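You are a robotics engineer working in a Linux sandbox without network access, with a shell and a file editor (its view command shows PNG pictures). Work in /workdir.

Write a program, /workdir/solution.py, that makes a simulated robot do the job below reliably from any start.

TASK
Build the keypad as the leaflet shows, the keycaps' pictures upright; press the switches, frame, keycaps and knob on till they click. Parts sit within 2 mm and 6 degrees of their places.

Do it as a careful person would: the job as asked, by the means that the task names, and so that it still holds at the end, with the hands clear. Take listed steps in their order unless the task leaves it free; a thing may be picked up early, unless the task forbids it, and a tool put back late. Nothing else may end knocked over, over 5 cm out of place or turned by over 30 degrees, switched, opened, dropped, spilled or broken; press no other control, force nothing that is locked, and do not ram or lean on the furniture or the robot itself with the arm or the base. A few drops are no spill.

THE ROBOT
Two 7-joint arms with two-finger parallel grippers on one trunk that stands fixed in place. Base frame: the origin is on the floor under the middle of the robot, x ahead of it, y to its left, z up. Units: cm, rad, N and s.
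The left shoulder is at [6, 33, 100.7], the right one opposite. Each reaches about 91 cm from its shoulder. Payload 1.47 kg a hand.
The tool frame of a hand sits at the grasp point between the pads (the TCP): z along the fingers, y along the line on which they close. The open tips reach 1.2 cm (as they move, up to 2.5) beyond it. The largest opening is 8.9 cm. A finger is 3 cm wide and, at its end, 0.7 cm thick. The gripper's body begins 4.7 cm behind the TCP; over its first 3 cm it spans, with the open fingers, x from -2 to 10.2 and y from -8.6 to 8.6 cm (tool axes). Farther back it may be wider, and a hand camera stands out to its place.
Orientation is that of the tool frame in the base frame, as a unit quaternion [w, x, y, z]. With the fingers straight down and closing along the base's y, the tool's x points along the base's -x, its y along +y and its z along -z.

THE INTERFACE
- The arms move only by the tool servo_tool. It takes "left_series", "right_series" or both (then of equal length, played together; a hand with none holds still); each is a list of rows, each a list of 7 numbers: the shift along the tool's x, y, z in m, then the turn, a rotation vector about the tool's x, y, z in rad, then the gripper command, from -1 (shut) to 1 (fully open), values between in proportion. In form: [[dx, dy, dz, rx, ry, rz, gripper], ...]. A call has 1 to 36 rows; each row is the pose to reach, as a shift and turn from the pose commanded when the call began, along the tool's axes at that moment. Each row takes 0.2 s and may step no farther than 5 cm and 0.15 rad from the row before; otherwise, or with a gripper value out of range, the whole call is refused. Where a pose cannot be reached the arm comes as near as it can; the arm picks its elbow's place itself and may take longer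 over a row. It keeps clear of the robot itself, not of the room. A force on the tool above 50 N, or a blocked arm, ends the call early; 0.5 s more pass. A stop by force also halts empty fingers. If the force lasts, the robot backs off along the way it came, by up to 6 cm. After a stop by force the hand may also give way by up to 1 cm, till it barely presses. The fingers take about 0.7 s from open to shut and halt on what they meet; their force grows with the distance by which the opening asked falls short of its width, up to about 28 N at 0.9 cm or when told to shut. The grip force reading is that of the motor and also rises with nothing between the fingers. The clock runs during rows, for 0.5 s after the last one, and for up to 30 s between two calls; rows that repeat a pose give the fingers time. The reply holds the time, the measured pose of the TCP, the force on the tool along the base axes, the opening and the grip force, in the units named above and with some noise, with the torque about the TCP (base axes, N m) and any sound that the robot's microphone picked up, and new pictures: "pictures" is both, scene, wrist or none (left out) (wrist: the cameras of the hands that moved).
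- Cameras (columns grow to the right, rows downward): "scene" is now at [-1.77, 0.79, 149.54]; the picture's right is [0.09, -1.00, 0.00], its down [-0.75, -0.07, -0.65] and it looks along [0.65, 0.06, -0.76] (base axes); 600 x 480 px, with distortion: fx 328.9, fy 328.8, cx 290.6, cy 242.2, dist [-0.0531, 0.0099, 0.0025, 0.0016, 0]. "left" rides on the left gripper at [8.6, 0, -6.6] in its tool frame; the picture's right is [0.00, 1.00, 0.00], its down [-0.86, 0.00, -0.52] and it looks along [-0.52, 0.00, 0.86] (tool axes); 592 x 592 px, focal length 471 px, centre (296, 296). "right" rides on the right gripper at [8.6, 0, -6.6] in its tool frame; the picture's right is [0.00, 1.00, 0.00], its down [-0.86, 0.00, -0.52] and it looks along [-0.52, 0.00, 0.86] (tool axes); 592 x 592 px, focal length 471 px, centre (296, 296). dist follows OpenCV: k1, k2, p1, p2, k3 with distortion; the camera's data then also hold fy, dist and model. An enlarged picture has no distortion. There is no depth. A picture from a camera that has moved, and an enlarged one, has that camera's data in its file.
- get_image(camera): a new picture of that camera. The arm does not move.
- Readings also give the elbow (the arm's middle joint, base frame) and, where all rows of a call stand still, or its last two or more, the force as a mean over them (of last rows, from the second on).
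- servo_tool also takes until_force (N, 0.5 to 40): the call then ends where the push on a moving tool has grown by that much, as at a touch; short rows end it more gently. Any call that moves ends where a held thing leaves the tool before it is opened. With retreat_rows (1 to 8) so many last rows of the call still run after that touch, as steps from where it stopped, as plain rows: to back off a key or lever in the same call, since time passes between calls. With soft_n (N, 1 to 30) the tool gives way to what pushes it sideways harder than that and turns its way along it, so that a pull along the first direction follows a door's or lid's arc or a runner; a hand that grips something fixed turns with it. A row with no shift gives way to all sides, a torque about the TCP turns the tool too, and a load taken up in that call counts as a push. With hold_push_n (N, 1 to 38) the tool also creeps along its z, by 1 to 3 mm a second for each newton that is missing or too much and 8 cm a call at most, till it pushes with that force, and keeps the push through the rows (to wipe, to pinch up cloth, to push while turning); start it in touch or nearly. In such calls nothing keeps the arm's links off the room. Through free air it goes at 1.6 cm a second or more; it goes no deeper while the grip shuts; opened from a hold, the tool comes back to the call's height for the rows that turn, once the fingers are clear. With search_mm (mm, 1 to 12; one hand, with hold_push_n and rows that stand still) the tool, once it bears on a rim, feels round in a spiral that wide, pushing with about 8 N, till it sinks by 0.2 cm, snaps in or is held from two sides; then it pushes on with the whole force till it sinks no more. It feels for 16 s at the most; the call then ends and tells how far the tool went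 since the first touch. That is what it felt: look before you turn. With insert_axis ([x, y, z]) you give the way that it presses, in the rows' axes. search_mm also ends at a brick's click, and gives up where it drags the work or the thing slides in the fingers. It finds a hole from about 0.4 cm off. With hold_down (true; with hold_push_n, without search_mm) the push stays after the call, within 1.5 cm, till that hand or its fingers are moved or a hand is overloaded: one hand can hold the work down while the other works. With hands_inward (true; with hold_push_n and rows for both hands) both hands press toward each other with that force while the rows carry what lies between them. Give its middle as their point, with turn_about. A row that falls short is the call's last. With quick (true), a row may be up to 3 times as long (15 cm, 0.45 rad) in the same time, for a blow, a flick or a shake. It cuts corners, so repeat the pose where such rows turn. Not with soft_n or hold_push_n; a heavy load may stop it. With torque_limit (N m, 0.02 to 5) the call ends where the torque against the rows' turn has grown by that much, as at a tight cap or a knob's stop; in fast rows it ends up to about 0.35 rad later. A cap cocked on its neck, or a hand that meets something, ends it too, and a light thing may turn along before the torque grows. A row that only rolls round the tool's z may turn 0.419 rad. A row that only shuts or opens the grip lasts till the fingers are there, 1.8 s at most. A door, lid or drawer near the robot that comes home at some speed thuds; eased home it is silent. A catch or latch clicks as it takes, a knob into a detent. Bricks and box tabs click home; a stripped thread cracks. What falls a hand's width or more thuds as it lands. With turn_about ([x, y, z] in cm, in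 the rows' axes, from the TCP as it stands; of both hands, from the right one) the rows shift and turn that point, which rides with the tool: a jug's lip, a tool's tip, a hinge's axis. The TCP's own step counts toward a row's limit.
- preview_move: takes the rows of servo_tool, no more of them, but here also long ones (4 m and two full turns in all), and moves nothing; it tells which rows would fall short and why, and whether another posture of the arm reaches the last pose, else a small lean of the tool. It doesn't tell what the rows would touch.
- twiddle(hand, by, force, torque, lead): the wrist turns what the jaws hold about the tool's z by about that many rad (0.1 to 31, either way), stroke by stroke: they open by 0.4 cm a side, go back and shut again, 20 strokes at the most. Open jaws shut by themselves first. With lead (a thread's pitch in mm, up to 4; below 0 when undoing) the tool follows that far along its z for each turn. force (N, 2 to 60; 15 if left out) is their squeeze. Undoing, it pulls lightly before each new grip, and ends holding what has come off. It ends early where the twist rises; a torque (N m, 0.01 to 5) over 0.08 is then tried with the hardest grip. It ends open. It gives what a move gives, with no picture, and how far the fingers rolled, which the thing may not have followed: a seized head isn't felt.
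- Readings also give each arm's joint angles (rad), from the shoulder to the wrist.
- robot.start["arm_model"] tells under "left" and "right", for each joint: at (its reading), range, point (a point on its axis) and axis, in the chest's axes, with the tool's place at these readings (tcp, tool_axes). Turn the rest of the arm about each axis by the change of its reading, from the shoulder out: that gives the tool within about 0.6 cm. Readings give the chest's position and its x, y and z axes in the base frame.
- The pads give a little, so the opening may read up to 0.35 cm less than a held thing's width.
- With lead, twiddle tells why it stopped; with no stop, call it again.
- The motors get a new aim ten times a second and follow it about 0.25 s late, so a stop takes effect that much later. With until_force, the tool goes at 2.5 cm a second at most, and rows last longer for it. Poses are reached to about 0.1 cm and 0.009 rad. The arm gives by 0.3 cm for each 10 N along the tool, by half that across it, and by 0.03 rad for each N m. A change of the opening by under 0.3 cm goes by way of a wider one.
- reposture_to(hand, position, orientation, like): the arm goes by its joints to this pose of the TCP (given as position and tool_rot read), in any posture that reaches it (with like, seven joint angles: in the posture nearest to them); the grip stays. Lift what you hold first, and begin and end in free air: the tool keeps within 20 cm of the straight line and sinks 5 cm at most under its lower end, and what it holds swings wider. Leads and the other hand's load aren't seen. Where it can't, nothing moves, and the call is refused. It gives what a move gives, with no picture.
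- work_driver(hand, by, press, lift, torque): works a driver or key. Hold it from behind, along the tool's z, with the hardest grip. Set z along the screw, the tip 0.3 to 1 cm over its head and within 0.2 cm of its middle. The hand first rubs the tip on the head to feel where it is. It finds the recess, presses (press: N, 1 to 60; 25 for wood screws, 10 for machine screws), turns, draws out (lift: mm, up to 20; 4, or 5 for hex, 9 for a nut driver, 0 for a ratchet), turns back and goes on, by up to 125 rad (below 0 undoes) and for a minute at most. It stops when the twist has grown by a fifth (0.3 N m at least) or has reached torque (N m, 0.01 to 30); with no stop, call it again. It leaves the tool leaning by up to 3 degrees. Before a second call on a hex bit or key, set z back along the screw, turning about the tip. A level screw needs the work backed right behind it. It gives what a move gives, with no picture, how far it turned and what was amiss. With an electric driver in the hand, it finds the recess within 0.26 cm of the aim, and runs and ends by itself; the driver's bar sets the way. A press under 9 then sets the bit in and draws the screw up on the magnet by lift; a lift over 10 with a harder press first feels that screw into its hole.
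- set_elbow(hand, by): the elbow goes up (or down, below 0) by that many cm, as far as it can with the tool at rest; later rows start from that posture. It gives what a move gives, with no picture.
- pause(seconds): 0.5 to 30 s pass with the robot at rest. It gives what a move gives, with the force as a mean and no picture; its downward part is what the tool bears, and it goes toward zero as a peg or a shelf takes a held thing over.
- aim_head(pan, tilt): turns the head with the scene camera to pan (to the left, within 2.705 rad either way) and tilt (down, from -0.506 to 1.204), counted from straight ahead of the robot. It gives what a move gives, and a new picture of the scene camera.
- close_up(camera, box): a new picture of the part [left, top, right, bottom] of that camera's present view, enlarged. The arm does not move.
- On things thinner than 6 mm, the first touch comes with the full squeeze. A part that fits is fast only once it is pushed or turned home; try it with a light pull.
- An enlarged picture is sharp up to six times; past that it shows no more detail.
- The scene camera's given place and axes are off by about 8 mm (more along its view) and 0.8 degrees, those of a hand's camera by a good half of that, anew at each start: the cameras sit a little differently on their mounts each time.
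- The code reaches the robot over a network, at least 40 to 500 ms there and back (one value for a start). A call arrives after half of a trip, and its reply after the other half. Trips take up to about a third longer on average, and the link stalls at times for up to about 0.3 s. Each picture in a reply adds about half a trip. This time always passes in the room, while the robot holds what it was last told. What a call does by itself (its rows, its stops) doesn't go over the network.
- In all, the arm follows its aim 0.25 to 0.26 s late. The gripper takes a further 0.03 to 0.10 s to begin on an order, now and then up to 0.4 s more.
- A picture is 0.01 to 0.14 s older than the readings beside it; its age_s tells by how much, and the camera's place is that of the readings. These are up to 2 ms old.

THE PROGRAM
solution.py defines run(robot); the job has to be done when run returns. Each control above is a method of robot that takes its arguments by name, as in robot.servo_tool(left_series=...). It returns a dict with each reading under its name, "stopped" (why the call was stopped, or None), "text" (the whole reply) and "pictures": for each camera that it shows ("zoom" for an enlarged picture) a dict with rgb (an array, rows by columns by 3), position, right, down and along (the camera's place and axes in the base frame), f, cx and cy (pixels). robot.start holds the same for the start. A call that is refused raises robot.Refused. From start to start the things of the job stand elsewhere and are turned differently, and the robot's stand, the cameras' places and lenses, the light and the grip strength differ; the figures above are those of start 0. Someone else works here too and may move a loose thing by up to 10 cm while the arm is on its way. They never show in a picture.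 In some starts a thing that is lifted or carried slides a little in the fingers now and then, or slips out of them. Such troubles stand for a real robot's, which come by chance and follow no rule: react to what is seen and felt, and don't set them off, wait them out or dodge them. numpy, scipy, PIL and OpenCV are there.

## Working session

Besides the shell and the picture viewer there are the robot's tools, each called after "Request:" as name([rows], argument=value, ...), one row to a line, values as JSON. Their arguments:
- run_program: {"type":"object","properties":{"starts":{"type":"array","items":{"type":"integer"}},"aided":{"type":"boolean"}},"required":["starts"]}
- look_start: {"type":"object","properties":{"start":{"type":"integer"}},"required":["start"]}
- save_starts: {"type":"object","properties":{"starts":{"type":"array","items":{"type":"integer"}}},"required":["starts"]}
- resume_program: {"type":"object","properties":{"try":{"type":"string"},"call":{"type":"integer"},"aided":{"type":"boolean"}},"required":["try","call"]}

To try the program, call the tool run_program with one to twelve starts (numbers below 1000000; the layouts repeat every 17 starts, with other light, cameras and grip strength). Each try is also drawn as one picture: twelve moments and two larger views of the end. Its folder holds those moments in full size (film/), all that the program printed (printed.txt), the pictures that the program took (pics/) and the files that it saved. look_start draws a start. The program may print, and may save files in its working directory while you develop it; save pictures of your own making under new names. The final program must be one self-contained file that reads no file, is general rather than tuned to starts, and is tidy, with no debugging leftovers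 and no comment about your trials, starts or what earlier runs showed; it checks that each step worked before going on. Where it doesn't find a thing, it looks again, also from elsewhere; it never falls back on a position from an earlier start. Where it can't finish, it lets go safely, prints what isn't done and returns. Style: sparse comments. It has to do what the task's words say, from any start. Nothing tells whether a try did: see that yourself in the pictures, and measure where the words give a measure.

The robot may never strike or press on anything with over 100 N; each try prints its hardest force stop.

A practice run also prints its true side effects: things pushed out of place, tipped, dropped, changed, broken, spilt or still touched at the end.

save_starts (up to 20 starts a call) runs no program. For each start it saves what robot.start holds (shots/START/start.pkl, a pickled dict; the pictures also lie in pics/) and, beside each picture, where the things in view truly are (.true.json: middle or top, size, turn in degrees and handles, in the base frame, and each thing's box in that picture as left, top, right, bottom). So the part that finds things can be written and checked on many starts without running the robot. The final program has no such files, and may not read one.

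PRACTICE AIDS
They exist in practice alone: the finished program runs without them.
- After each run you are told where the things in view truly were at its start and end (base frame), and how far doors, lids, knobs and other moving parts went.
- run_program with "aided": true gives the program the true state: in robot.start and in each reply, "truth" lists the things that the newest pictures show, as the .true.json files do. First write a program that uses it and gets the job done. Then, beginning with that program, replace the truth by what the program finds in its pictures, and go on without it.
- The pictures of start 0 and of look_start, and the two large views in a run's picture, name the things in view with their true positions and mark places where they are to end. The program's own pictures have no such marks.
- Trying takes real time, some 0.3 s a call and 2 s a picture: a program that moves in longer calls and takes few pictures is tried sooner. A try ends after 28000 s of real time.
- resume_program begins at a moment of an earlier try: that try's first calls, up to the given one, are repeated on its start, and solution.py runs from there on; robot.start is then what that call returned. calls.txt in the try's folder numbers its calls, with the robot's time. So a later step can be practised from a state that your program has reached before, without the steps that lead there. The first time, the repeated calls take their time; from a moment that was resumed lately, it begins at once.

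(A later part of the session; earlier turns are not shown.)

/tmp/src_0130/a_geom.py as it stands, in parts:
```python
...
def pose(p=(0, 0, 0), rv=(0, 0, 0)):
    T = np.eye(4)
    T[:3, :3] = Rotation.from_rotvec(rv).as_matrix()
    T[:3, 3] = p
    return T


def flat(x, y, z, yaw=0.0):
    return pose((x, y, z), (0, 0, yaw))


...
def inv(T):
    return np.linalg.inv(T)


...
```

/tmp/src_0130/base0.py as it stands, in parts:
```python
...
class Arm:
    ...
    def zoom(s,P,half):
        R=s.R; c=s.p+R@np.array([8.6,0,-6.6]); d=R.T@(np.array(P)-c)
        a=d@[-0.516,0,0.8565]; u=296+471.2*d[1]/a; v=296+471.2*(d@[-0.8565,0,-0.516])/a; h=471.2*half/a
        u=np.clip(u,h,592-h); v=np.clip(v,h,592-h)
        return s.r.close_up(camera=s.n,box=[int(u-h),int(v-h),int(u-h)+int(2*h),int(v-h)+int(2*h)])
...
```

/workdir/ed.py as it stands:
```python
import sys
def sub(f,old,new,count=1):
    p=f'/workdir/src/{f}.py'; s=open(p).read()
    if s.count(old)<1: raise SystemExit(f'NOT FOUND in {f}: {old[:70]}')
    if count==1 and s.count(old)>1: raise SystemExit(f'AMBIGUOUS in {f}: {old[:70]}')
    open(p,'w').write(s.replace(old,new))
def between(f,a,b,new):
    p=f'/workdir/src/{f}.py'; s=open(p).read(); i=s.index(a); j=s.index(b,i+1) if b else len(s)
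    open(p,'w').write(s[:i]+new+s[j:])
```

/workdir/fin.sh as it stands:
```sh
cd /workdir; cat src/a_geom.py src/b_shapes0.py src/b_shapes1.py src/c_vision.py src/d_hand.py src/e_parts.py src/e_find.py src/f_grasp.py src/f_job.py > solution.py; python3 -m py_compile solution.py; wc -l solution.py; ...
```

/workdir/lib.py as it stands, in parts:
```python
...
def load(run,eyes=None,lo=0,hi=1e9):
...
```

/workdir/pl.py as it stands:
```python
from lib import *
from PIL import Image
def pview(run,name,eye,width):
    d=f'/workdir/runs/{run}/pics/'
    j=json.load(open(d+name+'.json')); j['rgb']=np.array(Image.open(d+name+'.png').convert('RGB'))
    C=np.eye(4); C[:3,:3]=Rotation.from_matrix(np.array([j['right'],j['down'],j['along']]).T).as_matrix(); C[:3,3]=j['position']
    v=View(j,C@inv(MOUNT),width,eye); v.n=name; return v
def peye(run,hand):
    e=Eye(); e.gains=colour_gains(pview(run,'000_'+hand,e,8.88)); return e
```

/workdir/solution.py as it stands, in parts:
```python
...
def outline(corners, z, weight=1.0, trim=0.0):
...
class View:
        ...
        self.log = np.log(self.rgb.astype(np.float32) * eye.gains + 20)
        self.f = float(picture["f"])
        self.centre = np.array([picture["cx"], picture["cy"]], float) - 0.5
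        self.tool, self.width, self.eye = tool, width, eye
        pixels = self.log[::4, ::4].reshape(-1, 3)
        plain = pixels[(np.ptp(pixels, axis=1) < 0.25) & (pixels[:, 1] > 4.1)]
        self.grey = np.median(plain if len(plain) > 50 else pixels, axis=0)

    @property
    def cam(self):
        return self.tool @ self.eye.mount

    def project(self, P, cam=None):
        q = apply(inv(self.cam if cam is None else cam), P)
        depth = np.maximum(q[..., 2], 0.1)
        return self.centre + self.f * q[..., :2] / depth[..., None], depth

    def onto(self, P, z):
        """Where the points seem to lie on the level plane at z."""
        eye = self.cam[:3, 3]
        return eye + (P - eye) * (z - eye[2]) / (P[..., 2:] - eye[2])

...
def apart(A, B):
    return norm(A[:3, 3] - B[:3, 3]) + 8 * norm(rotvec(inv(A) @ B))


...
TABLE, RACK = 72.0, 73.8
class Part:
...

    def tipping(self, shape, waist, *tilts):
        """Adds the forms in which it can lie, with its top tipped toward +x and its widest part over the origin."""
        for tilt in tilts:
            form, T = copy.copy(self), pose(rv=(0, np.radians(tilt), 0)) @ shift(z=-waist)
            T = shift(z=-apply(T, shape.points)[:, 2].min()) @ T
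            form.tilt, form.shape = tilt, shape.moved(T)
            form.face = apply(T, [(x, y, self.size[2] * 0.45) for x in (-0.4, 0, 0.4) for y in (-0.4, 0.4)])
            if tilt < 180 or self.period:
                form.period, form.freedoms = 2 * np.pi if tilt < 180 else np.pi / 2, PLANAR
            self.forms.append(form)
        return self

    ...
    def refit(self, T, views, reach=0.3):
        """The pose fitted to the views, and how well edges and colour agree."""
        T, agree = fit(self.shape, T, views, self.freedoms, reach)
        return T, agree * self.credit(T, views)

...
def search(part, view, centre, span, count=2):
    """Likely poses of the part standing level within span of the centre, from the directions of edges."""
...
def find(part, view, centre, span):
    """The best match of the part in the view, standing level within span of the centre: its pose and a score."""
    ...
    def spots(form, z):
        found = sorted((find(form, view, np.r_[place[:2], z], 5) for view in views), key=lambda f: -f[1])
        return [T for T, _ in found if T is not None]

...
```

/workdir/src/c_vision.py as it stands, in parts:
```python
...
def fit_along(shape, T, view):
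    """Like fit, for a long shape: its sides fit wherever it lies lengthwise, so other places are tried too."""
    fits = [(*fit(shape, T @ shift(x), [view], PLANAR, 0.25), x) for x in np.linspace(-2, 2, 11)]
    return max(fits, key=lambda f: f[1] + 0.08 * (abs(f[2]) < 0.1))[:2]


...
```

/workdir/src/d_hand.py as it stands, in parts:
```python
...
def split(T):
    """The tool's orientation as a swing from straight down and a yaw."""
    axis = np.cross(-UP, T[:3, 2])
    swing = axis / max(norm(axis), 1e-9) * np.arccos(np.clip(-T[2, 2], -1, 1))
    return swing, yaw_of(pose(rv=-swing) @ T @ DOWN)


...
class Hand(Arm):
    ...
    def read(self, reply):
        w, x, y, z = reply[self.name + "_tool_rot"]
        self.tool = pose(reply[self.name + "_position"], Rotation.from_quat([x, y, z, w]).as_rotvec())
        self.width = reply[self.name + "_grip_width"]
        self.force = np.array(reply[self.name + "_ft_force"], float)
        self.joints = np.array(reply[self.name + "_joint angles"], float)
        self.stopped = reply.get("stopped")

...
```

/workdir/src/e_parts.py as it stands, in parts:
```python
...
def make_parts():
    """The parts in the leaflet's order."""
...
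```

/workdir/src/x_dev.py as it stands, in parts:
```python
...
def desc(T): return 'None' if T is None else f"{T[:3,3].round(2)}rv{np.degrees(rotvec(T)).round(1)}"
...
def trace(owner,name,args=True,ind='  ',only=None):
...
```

```bash
cd /workdir && for r in 025_start115 028_start15 030_start215 031_start320; do echo "== $r"; grep -E "find [0-9]+ (plate|board)|confirm .*(plate|board)|confirm.*TROUBLE" runs/$r/trace.txt | cut -c1-170 | head -24; done; grep -n "fit_along\|flips" src/*.py
```

```text
== 025_start115
    find 44 board [ 68.35 -18.    73.8 ] 32 -> ([ 65.91 -19.79  73.8 ]rv[  -0.    -0.  -134.6],0.982)
    find 44 plate [ 68.35 -18.    73.8 ] 32 -> ([ 71.23 -25.07  73.8 ]rv[  -0.    -0.  -134.9],0.984)
  confirm 125 board [ 65.91 -19.79  73.8 ]rv[  -0.    -0.  -134.6] -> None
    find 176 board [ 79.95 -19.46  73.8 ] 32 -> (None,0.000)
    find 176 board [ 79.95 -19.46  72.  ] 32 -> (None,0.000)
    find 176 board [ 71.75 -32.58  73.8 ] 32 -> (None,0.000)
    find 176 board [ 71.75 -32.58  72.  ] 32 -> ([ 63.07 -53.67  72.  ]rv[ 0.   0.  65.1],0.448)
    find 176 board [ 56.38 -30.17  73.8 ] 32 -> (None,0.000)
    find 176 board [ 56.38 -30.17  72.  ] 32 -> (None,0.000)
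    find 176 board [ 52.7  -15.17  73.8 ] 32 -> (None,0.000)
    find 176 board [ 52.7  -15.17  72.  ] 32 -> (None,0.000)
    find 176 board [64.89 -5.92 73.8 ] 32 -> (None,0.000)
    find 176 board [64.89 -5.92 72.  ] 32 -> (None,0.000)
    find 193 board [ 73.81 -31.06  73.8 ] 32 -> (None,0.000)
    find 193 board [ 73.81 -31.06  72.  ] 32 -> (None,0.000)
    find 193 board [ 68.77 -40.02  73.8 ] 32 -> ([ 61.69 -53.82  73.8 ]rv[ 0.   0.  63.7],0.753)
    find 193 board [ 68.77 -40.02  72.  ] 32 -> ([ 62.36 -55.45  72.  ]rv[ 0.   0.  63.7],0.694)
    find 193 board [ 59.06 -43.18  73.8 ] 32 -> ([ 61.82 -53.87  73.8 ]rv[  -0.   -0. -116.],0.866)
    find 193 board [ 59.06 -43.18  72.  ] 32 -> ([ 62.1  -55.57  72.  ]rv[ 0.   0.  63.9],0.741)
    find 193 board [ 49.79 -38.85  73.8 ] 32 -> ([ 62.75 -52.13  73.8 ]rv[  -0.    -0.  -116.3],0.820)
    find 193 board [ 49.79 -38.85  72.  ] 32 -> ([ 61.74 -55.5   72.  ]rv[  -0.   -0. -116.],0.727)
    find 193 board [ 45.85 -29.56  73.8 ] 32 -> (None,0.000)
    find 193 board [ 45.85 -29.56  72.  ] 32 -> (None,0.000)
    find 193 board [ 49.36 -19.96  73.8 ] 32 -> (None,0.000)
== 028_start15
    find 46 board [51.09 12.54 73.8 ] 32 -> ([63.4  28.59 73.8 ]rv[ -0.   -0.  -97.2],0.927)
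    find 46 plate [51.09 12.54 73.8 ] 32 -> ([41.   39.63 73.8 ]rv[0.  0.  0.4],0.319)
    find 46 plate [41.31  9.82 73.8 ] 32 -> ([30.69 41.15 73.8 ]rv[0.  0.  0.6],0.257)
    find 46 plate [36.01  0.96 73.8 ] 32 -> ([ 29.99 -10.63  73.8 ]rv[0.  0.  0.5],0.187)
    find 46 plate [38.02 -9.   73.8 ] 32 -> ([29.55 -3.99 73.8 ]rv[  -0.    -0.  -167.3],0.222)
    find 46 plate [ 46.37 -14.94  73.8 ] 32 -> ([46.33 -0.87 73.8 ]rv[ 0.   0.  90.3],0.261)
    find 46 plate [ 56.63 -13.69  73.8 ] 32 -> ([40.75 -2.6  73.8 ]rv[0.  0.  0.4],0.217)
    find 46 plate [63.11 -5.87 73.8 ] 32 -> ([71.45  4.64 73.8 ]rv[  0.    0.  -88.8],0.383)
    find 46 plate [62.6   4.41 73.8 ] 32 -> ([71.56  1.47 73.8 ]rv[ 0.   0.  90.4],0.443)
    find 80 plate [64.77 19.25 72.  ] 32 -> ([72.26 27.73 72.  ]rv[ 0.   0.  82.9],0.410)
    find 80 plate [64.77 19.25 73.  ] 32 -> ([71.41 26.94 73.  ]rv[ 0.   0.  82.7],0.565)
    find 80 plate [64.77 19.25 73.8 ] 32 -> ([70.86 27.64 73.8 ]rv[ 0.   0.  82.8],0.566)
    find 80 plate [64.77 19.25 74.8 ] 32 -> ([69.81 25.68 74.8 ]rv[ 0.   0.  82.8],0.553)
    find 80 plate [64.47  3.82 72.  ] 32 -> ([76.33 21.71 72.  ]rv[ 0.   0.  -7.9],0.396)
    find 80 plate [64.47  3.82 73.  ] 32 -> ([95.3  -4.58 73.  ]rv[  0.    0.  164.7],0.339)
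    find 80 plate [64.47  3.82 73.8 ] 32 -> ([71.37  6.91 73.8 ]rv[  0.    0.  -89.4],0.362)
    find 80 plate [64.47  3.82 74.8 ] 32 -> ([70.44  7.01 74.8 ]rv[  0.    0.  -89.1],0.387)
    find 80 plate [50.23 -1.97 72.  ] 32 -> ([46.22 13.6  72.  ]rv[  0.    0.  -89.7],0.284)
    find 80 plate [50.23 -1.97 73.  ] 32 -> ([46.4  13.61 73.  ]rv[  0.    0.  -89.6],0.229)
    find 80 plate [50.23 -1.97 73.8 ] 32 -> ([46.55 13.62 73.8 ]rv[  0.    0.  -89.6],0.245)
    find 80 plate [50.23 -1.97 74.8 ] 32 -> ([46.79  8.88 74.8 ]rv[ 0.   0.  90.2],0.267)
    find 80 plate [39.22  8.89 72.  ] 32 -> ([28.48 -0.26 72.  ]rv[  -0.    -0.  -158.9],0.238)
    find 80 plate [39.22  8.89 73.  ] 32 -> ([29.53  0.14 73.  ]rv[  -0.    -0.  -158.9],0.252)
    find 80 plate [39.22  8.89 73.8 ] 32 -> ([30.6   0.55 73.8 ]rv[  -0.   -0. -159.],0.258)
== 030_start215
    find 44 board [50.3  10.76 73.8 ] 32 -> ([62.49 26.71 73.8 ]rv[  -0.    -0.  -113.8],0.998)
    find 44 plate [50.3  10.76 73.8 ] 32 -> ([68.02 18.37 73.8 ]rv[  0.   0. 159.],0.318)
    find 44 plate [42.99  8.25 73.8 ] 32 -> ([29.63 32.19 73.8 ]rv[ 0.   0.  -0.3],0.146)
    find 44 plate [37.35 -0.27 73.8 ] 32 -> ([30.02 -8.37 73.8 ]rv[0.  0.  3.2],0.156)
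    find 44 plate [ 38.93 -10.35  73.8 ] 32 -> ([29.9  -7.01 73.8 ]rv[ 0.   0.  -0.3],0.218)
    find 44 plate [ 47.   -16.67  73.8 ] 32 -> ([46.51 -5.89 73.8 ]rv[ 0.   0.  89.7],0.188)
    find 44 plate [ 57.27 -15.82  73.8 ] 32 -> ([72.38 -3.99 73.8 ]rv[ 0.   0.  77.2],0.138)
    find 44 plate [64.17 -8.17 73.8 ] 32 -> ([72.71  1.37 73.8 ]rv[  0.    0.  -80.7],0.158)
    find 44 plate [64.03  2.01 73.8 ] 32 -> ([68.72 21.99 73.8 ]rv[  -0.   -0. -114.],0.612)
  confirm 177 board [62.49 26.71 73.8 ]rv[  -0.    -0.  -113.8] -> None
    find 218 plate [68.72 21.99 73.8 ] 1.500 -> ([69.24 23.63 73.8 ]rv[  -0.    -0.  -113.8],0.986)
  confirm 218 TROUBLE the plate has moved
  confirm 225 plate [69.24 23.63 73.8 ]rv[  -0.    -0.  -113.8] -> None
== 031_start320
    find 45 board [48.27 12.58 73.8 ] 32 -> ([63.55 27.59 73.8 ]rv[  -0.    -0.  -107.4],0.723)
    find 45 board [41.22  9.84 73.8 ] 32 -> (None,0.000)
    find 45 board [35.9   1.06 73.8 ] 32 -> (None,0.000)
    find 45 board [38.08 -9.   73.8 ] 32 -> (None,0.000)
    find 45 board [ 46.34 -14.85  73.8 ] 32 -> (None,0.000)
    find 45 board [ 56.55 -13.63  73.8 ] 32 -> (None,0.000)
    find 45 board [63.03 -5.77 73.8 ] 32 -> (None,0.000)
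    find 45 board [62.34  4.57 73.8 ] 32 -> (None,0.000)
    find 45 plate [48.27 12.58 73.8 ] 32 -> ([46.4  39.47 73.8 ]rv[ -0.   -0.  -90.2],0.383)
    find 45 plate [41.22  9.84 73.8 ] 32 -> ([30.37 41.3  73.8 ]rv[  0.    0.  179.7],0.269)
    find 45 plate [35.9   1.06 73.8 ] 32 -> ([ 29.87 -10.78  73.8 ]rv[  0.    0.  179.9],0.203)
    find 45 plate [38.08 -9.   73.8 ] 32 -> ([29.82 -4.1  73.8 ]rv[  -0.    -0.  -168.3],0.251)
    find 45 plate [ 46.34 -14.85  73.8 ] 32 -> ([46.42 -0.84 73.8 ]rv[ 0.   0.  89.9],0.263)
    find 45 plate [ 56.55 -13.63  73.8 ] 32 -> ([40.86 -2.21 73.8 ]rv[  0.   0. 180.],0.244)
    find 45 plate [63.03 -5.77 73.8 ] 32 -> ([72.97  4.91 73.8 ]rv[  0.    0.  102.1],0.139)
    find 45 plate [62.34  4.57 73.8 ] 32 -> ([71.02 26.29 73.8 ]rv[  -0.    -0.  -107.8],0.559)
  confirm 159 TROUBLE the board has moved
  confirm 165 board [63.84 28.58 73.8 ]rv[  -0.    -0.  -107.7] -> None
  confirm 212 plate [71.02 26.29 73.8 ]rv[  -0.    -0.  -107.8] -> None
src/c_vision.py:214:def fit_along(shape, T, view):
src/e_find.py:53:    flips = (0, np.pi) if part.period > 4 else (0,)
src/e_find.py:54:    found = [part.refit(T @ flat(0, 0, 0, flip), [view]) for T in search(part, view, centre, span) for flip in flips]
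src/e_find.py:84:    flips = [flat(0, 0, 0, flip) for flip in ((0, np.pi) if part.period > 4 else (0,))]
src/e_find.py:85:    level = [refine(T @ flip, [(PLANAR, 0.3)]) for z in (TABLE, RACK) for T in spots(part, z) for flip in flips]
src/e_find.py:92:                      for T in spots(form, TABLE + 1)[:1 if roll else 2] for pitch in (-0.16, 0, 0.16) for flip in flips]
src/f_job.py:343:        start = fit_along(part.shape, at, view)[0] if part.long else at
src/f_job.py:595:            T, agree = fit_along(part.shape, expected, view)
```

```bash
cd /workdir && export OMP_NUM_THREADS=1 && cat > /tmp/p2.py <<'E'
import sys,re; sys.path.insert(0,'/workdir')
from lib import *
import os
P=make_parts(); parts={'plate':P[3],'board':P[2]}
cases=[]
for d in sorted(glob.glob('/workdir/runs/03[019]_*')):
    run=os.path.basename(d); txt=open(d+'/trace.txt').read()
    ms=list(re.finditer(r'confirm (\d+) (plate|board) \[(.*?)\]rv\[(.*?)\] -> None',txt))
    if not ms: continue
    ns=[int(m[1]) for m in ms]; V=load(run,lo=min(ns),hi=max(ns))
    for m in ms:
        T=pose(np.array(m[3].split(),float),np.radians(np.array(m[4].split(),float)))
        if int(m[1]) in V: cases.append((run,int(m[1]),m[2],T,V[int(m[1])]))
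pickle.dump(cases,open('/tmp/conf.pkl','wb')); print(len(cases))
for run,n,name,T,v in cases:
    part=parts[name]
    T,a=fit_along(part.shape,T,v)
    f=fit_along(part.shape,T@flat(0,0,0,np.pi),v)
    print(run,n,name,f'{a:.2f} flipped {f[1]:.2f} at {(inv(T)@f[0])[0,3]:.1f}', '<<<' if a-f[1]<0.2 else '')
E
time python3 /tmp/p2.py | awk '{print}' | sort -k3,3 -k4,4n | awk 'NR<=12 || /<<</ || (/plate/ && ++p<=14)'
```

```text
81
030_start215 177 board 0.91 flipped 0.79 at -0.7 <<<
031_start320 165 board 0.92 flipped 0.72 at -0.0 
030_start218 140 board 0.93 flipped 0.76 at -0.7 <<<
039_start470 177 board 0.94 flipped 0.80 at -0.7 <<<
039_start445 142 board 0.96 flipped 0.77 at -0.0 <<<
031_start322 161 board 0.97 flipped 0.83 at -0.7 <<<
039_start456 168 board 0.97 flipped 0.76 at -0.0 
030_start205 173 board 0.98 flipped 0.78 at -0.0 <<<
030_start213 173 board 0.98 flipped 0.86 at -0.7 <<<
030_start217 126 board 0.98 flipped 0.87 at -0.7 <<<
030_start219 190 board 0.98 flipped 0.83 at -0.7 <<<
031_start314 171 board 0.98 flipped 0.79 at -0.0 <<<
039_start473 175 board 0.98 flipped 0.84 at -0.7 <<<
030_start206 179 board 0.99 flipped 0.81 at -0.0 <<<
030_start207 133 board 0.99 flipped 0.85 at -0.7 <<<
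030_start208 189 board 0.99 flipped 0.81 at -0.0 <<<
030_start211 163 board 0.99 flipped 0.83 at -0.7 <<<
030_start214 196 board 0.99 flipped 0.81 at -0.0 <<<
030_start220 132 board 0.99 flipped 0.83 at -0.7 <<<
031_start307 187 board 0.99 flipped 0.88 at -0.7 <<<
031_start309 129 board 0.99 flipped 0.84 at -0.7 <<<
031_start312 242 board 0.99 flipped 0.88 at -0.7 <<<
031_start318 191 board 0.99 flipped 0.81 at 0.0 <<<
039_start450 178 board 0.99 flipped 0.86 at -0.7 <<<
039_start478 169 board 0.99 flipped 0.84 at -0.7 <<<
039_start519 179 board 0.99 flipped 0.83 at -0.7 <<<
031_start306 154 board 1.00 flipped 0.80 at -0.0 <<<
039_start307 171 board 1.00 flipped 0.84 at -0.7 <<<
039_start515 205 board 1.00 flipped 0.84 at -0.7 <<<
039_start478 205 plate 0.72 flipped 0.58 at 0.0 <<<
039_start307 212 plate 0.80 flipped 0.68 at 0.0 <<<
031_start314 210 plate 0.81 flipped 0.67 at 0.0 <<<
030_start213 246 plate 0.83 flipped 0.60 at -0.0 
030_start220 165 plate 0.83 flipped 0.62 at 0.0 
039_start450 214 plate 0.84 flipped 0.71 at 0.0 <<<
039_start519 221 plate 0.84 flipped 0.75 at 0.0 <<<
030_start205 215 plate 0.85 flipped 0.61 at -0.0 
030_start219 224 plate 0.85 flipped 0.70 at 0.0 <<<
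039_start470 220 plate 0.85 flipped 0.71 at 0.0 <<<
039_start495 219 plate 0.85 flipped 0.70 at 0.0 <<<
030_start208 231 plate 0.86 flipped 0.67 at 0.0 <<<
030_start208 271 plate 0.86 flipped 0.68 at 0.0 <<<
039_start445 179 plate 0.86 flipped 0.62 at -0.0 
030_start206 227 plate 0.87 flipped 0.73 at -0.0 <<<
030_start207 161 plate 0.87 flipped 0.66 at -0.0 
031_start309 170 plate 0.87 flipped 0.63 at -0.0 
031_start319 279 plate 0.87 flipped 0.70 at -0.0 <<<
039_start488 226 plate 0.87 flipped 0.74 at 0.0 <<<
030_start214 225 plate 0.88 flipped 0.77 at -0.0 <<<
031_start306 201 plate 0.88 flipped 0.65 at -0.0 
039_start515 253 plate 0.88 flipped 0.68 at 0.0 <<<
031_start312 280 plate 0.89 flipped 0.73 at -0.0 <<<
031_start322 203 plate 0.89 flipped 0.64 at -0.0 
030_start213 213 plate 0.90 flipped 0.68 at 0.0 
031_start308 247 plate 0.90 flipped 0.74 at 0.0 <<<
030_start215 225 plate 0.91 flipped 0.74 at 0.0 <<<
030_start218 536 plate 0.91 flipped 0.78 at 0.0 <<<
031_start307 231 plate 0.91 flipped 0.67 at -0.0 
030_start217 159 plate 0.92 flipped 0.66 at -0.0 
031_start310 207 plate 0.92 flipped 0.77 at 0.0 <<<
039_start456 210 plate 0.92 flipped 0.76 at 0.0 <<<
039_start473 230 plate 0.92 flipped 0.73 at 0.0 <<<
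030_start211 191 plate 0.93 flipped 0.75 at 0.0 <<<
031_start319 243 plate 0.93 flipped 0.71 at 0.0 
031_start319 294 plate 0.93 flipped 0.72 at 0.0 
031_start318 227 plate 0.94 flipped 0.79 at -0.0 <<<
031_start320 212 plate 0.94 flipped 0.76 at 0.0 <<<
039_start483 341 plate 0.94 flipped 0.72 at 0.0 
031_start311 221 plate 0.95 flipped 0.79 at -0.0 <<<
real	1m52.651s
user	1m45.738s
sys	0m8.558s
```

```bash
cd /workdir && export OMP_NUM_THREADS=1 && cp solution.py /tmp/solution_040.py && python3 - <<'E'
from ed import *
sub('e_parts','''    def tipping(self, shape, waist, *tilts):''','''    @property
    def flips(self):
        """The ways round in which it may lie within the same outline."""
        return [flat(0, 0, 0, yaw) for yaw in ((0, np.pi) if self.period > 4 else (0,))]

    def tipping(self, shape, waist, *tilts):''')
sub('e_find','''    flips = (0, np.pi) if part.period > 4 else (0,)
    found = [part.refit(T @ flat(0, 0, 0, flip), [view]) for T in search(part, view, centre, span) for flip in flips]''',
'''    found = [part.refit(T @ flip, [view]) for T in search(part, view, centre, span) for flip in part.flips]''')
sub('e_find','''    flips = [flat(0, 0, 0, flip) for flip in ((0, np.pi) if part.period > 4 else (0,))]
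''','')
sub('e_find','''for T in spots(part, z) for flip in flips]''','''for T in spots(part, z) for flip in part.flips]''')
sub('e_find','''for pitch in (-0.16, 0, 0.16) for flip in flips]''','''for pitch in (-0.16, 0, 0.16) for flip in part.flips]''')
sub('f_job','''        start = fit_along(part.shape, at, view)[0] if part.long else at
''','''        starts = [fit_along(part.shape, at @ flip, view) for flip in part.flips] if part.long else [(at, 0)]
        start = max(starts, key=lambda f: f[1] + 0.03 * (apart(f[0], at) < 0.5))[0]
''')
E
cat > /tmp/p3.py <<'E'
import sys; sys.path.insert(0,'/workdir')
from pl import *
P=make_parts(); parts={'plate':P[3],'board':P[2]}
cases=pickle.load(open('/tmp/conf.pkl','rb'))
L,R=pickle.load(open('/tmp/eyes618.pkl','rb'))
cases=[('618',n,'plate',flat(71.5,22.42,RACK,np.radians(-102)),pview('040_start618',f'{n}_zoom',L,5.0)) for n in (257,264,272,278)]*2+cases
def conf(part,at,v,new):
    starts=[fit_along(part.shape,at@flip,v) for flip in part.flips[:1+new]]
    start=max(starts,key=lambda f:f[1]+0.03*(apart(f[0],at)<0.5))[0]
    T,score=part.refit(start,[v])
    if score<0.85: T,score=max((T,score+0.05),find(part,v,at[:3,3],1.5),key=lambda f:f[1])
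    return T,score
rng=np.random.default_rng(0); bad=[0,0]; N=0
for run,n,name,T,v in cases:
    part=parts[name]; T=fit_along(part.shape,T,v)[0]
    for x,fl in ((rng.choice([0,0.7,-0.7,-1.2,1.2]),np.pi),(rng.choice([0,1.9,-1.9,0.7,-0.7]),0)):
        at=T@flat(x,0,0,fl); N+=1
        for new in (0,1):
            S,s=conf(part,at,v,new)
            if apart(S,T)>0.4:
                bad[new]+=1
                if new: print('NEW wrong',run,n,name,x,fl,desc(inv(T)@S),round(s,2),flush=True)
print(N,bad)
E
time python3 /tmp/p3.py
```

```text
178 [14, 0]
real	6m47.727s
user	6m49.252s
sys	0m4.932s
```

```bash
cd /workdir && sh fin.sh && diff /tmp/solution_040.py solution.py; ls v | head -50; ls runs/00[1-3]*/pics | head -60
```

```text
1995 solution.py
1b384da29fbe216ccb7920216329a630  solution.py
786a787,791
>     @property
>     def flips(self):
>         """The ways round in which it may lie within the same outline."""
>         return [flat(0, 0, 0, yaw) for yaw in ((0, np.pi) if self.period > 4 else (0,))]
> 
921,922c926
<     flips = (0, np.pi) if part.period > 4 else (0,)
<     found = [part.refit(T @ flat(0, 0, 0, flip), [view]) for T in search(part, view, centre, span) for flip in flips]
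---
>     found = [part.refit(T @ flip, [view]) for T in search(part, view, centre, span) for flip in part.flips]
952,953c956
<     flips = [flat(0, 0, 0, flip) for flip in ((0, np.pi) if part.period > 4 else (0,))]
<     level = [refine(T @ flip, [(PLANAR, 0.3)]) for z in (TABLE, RACK) for T in spots(part, z) for flip in flips]
---
>     level = [refine(T @ flip, [(PLANAR, 0.3)]) for z in (TABLE, RACK) for T in spots(part, z) for flip in part.flips]
960c963
<                       for T in spots(form, TABLE + 1)[:1 if roll else 2] for pitch in (-0.16, 0, 0.16) for flip in flips]
---
>                       for T in spots(form, TABLE + 1)[:1 if roll else 2] for pitch in (-0.16, 0, 0.16) for flip in part.flips]
1549c1552,1553
<         start = fit_along(part.shape, at, view)[0] if part.long else at
---
>         starts = [fit_along(part.shape, at @ flip, view) for flip in part.flips] if part.long else [(at, 0)]
>         start = max(starts, key=lambda f: f[1] + 0.03 * (apart(f[0], at) < 0.5))[0]
a.png
b.png
final.png
runs/002_start0/pics:
000_left.json
000_left.png
000_right.json
000_right.png
000_scene.json
000_scene.png
001_zoom.json
001_zoom.png
002_zoom.json
002_zoom.png
003_zoom.json
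003_zoom.png
004_zoom.json
004_zoom.png
005_zoom.json
005_zoom.png
006_zoom.json
006_zoom.png
007_zoom.json
007_zoom.png
008_zoom.json
008_zoom.png
009_zoom.json
009_zoom.png

runs/003_start0/pics:
000_left.json
000_left.png
000_right.json
000_right.png
000_scene.json
000_scene.png
015_right.json
015_right.png
017_zoom.json
017_zoom.png
019_zoom.json
019_zoom.png
021_zoom.json
021_zoom.png
025_right.json
025_right.png
026_zoom.json
026_zoom.png
029_right.json
029_right.png
030_zoom.json
030_zoom.png
034_zoom.json
034_zoom.png
038_left.json
038_left.png
040_left.json
040_left.png
042_left.json
042_left.png
046_left.json
046_left.png
048_left.json
```

```bash
cd /workdir && python3 - <<'E'
import cv2,glob,numpy as np
fs=sorted(glob.glob('runs/002_start0/pics/*zoom.png'))
ims=[cv2.resize(cv2.imread(f),(500,400)) for f in fs][:9]
while len(ims)%3: ims.append(ims[0]*0)
cv2.imwrite('v/a.png',np.vstack([np.hstack(ims[i:i+3]) for i in range(0,len(ims),3)]))
E
```

```text
(no output)
```

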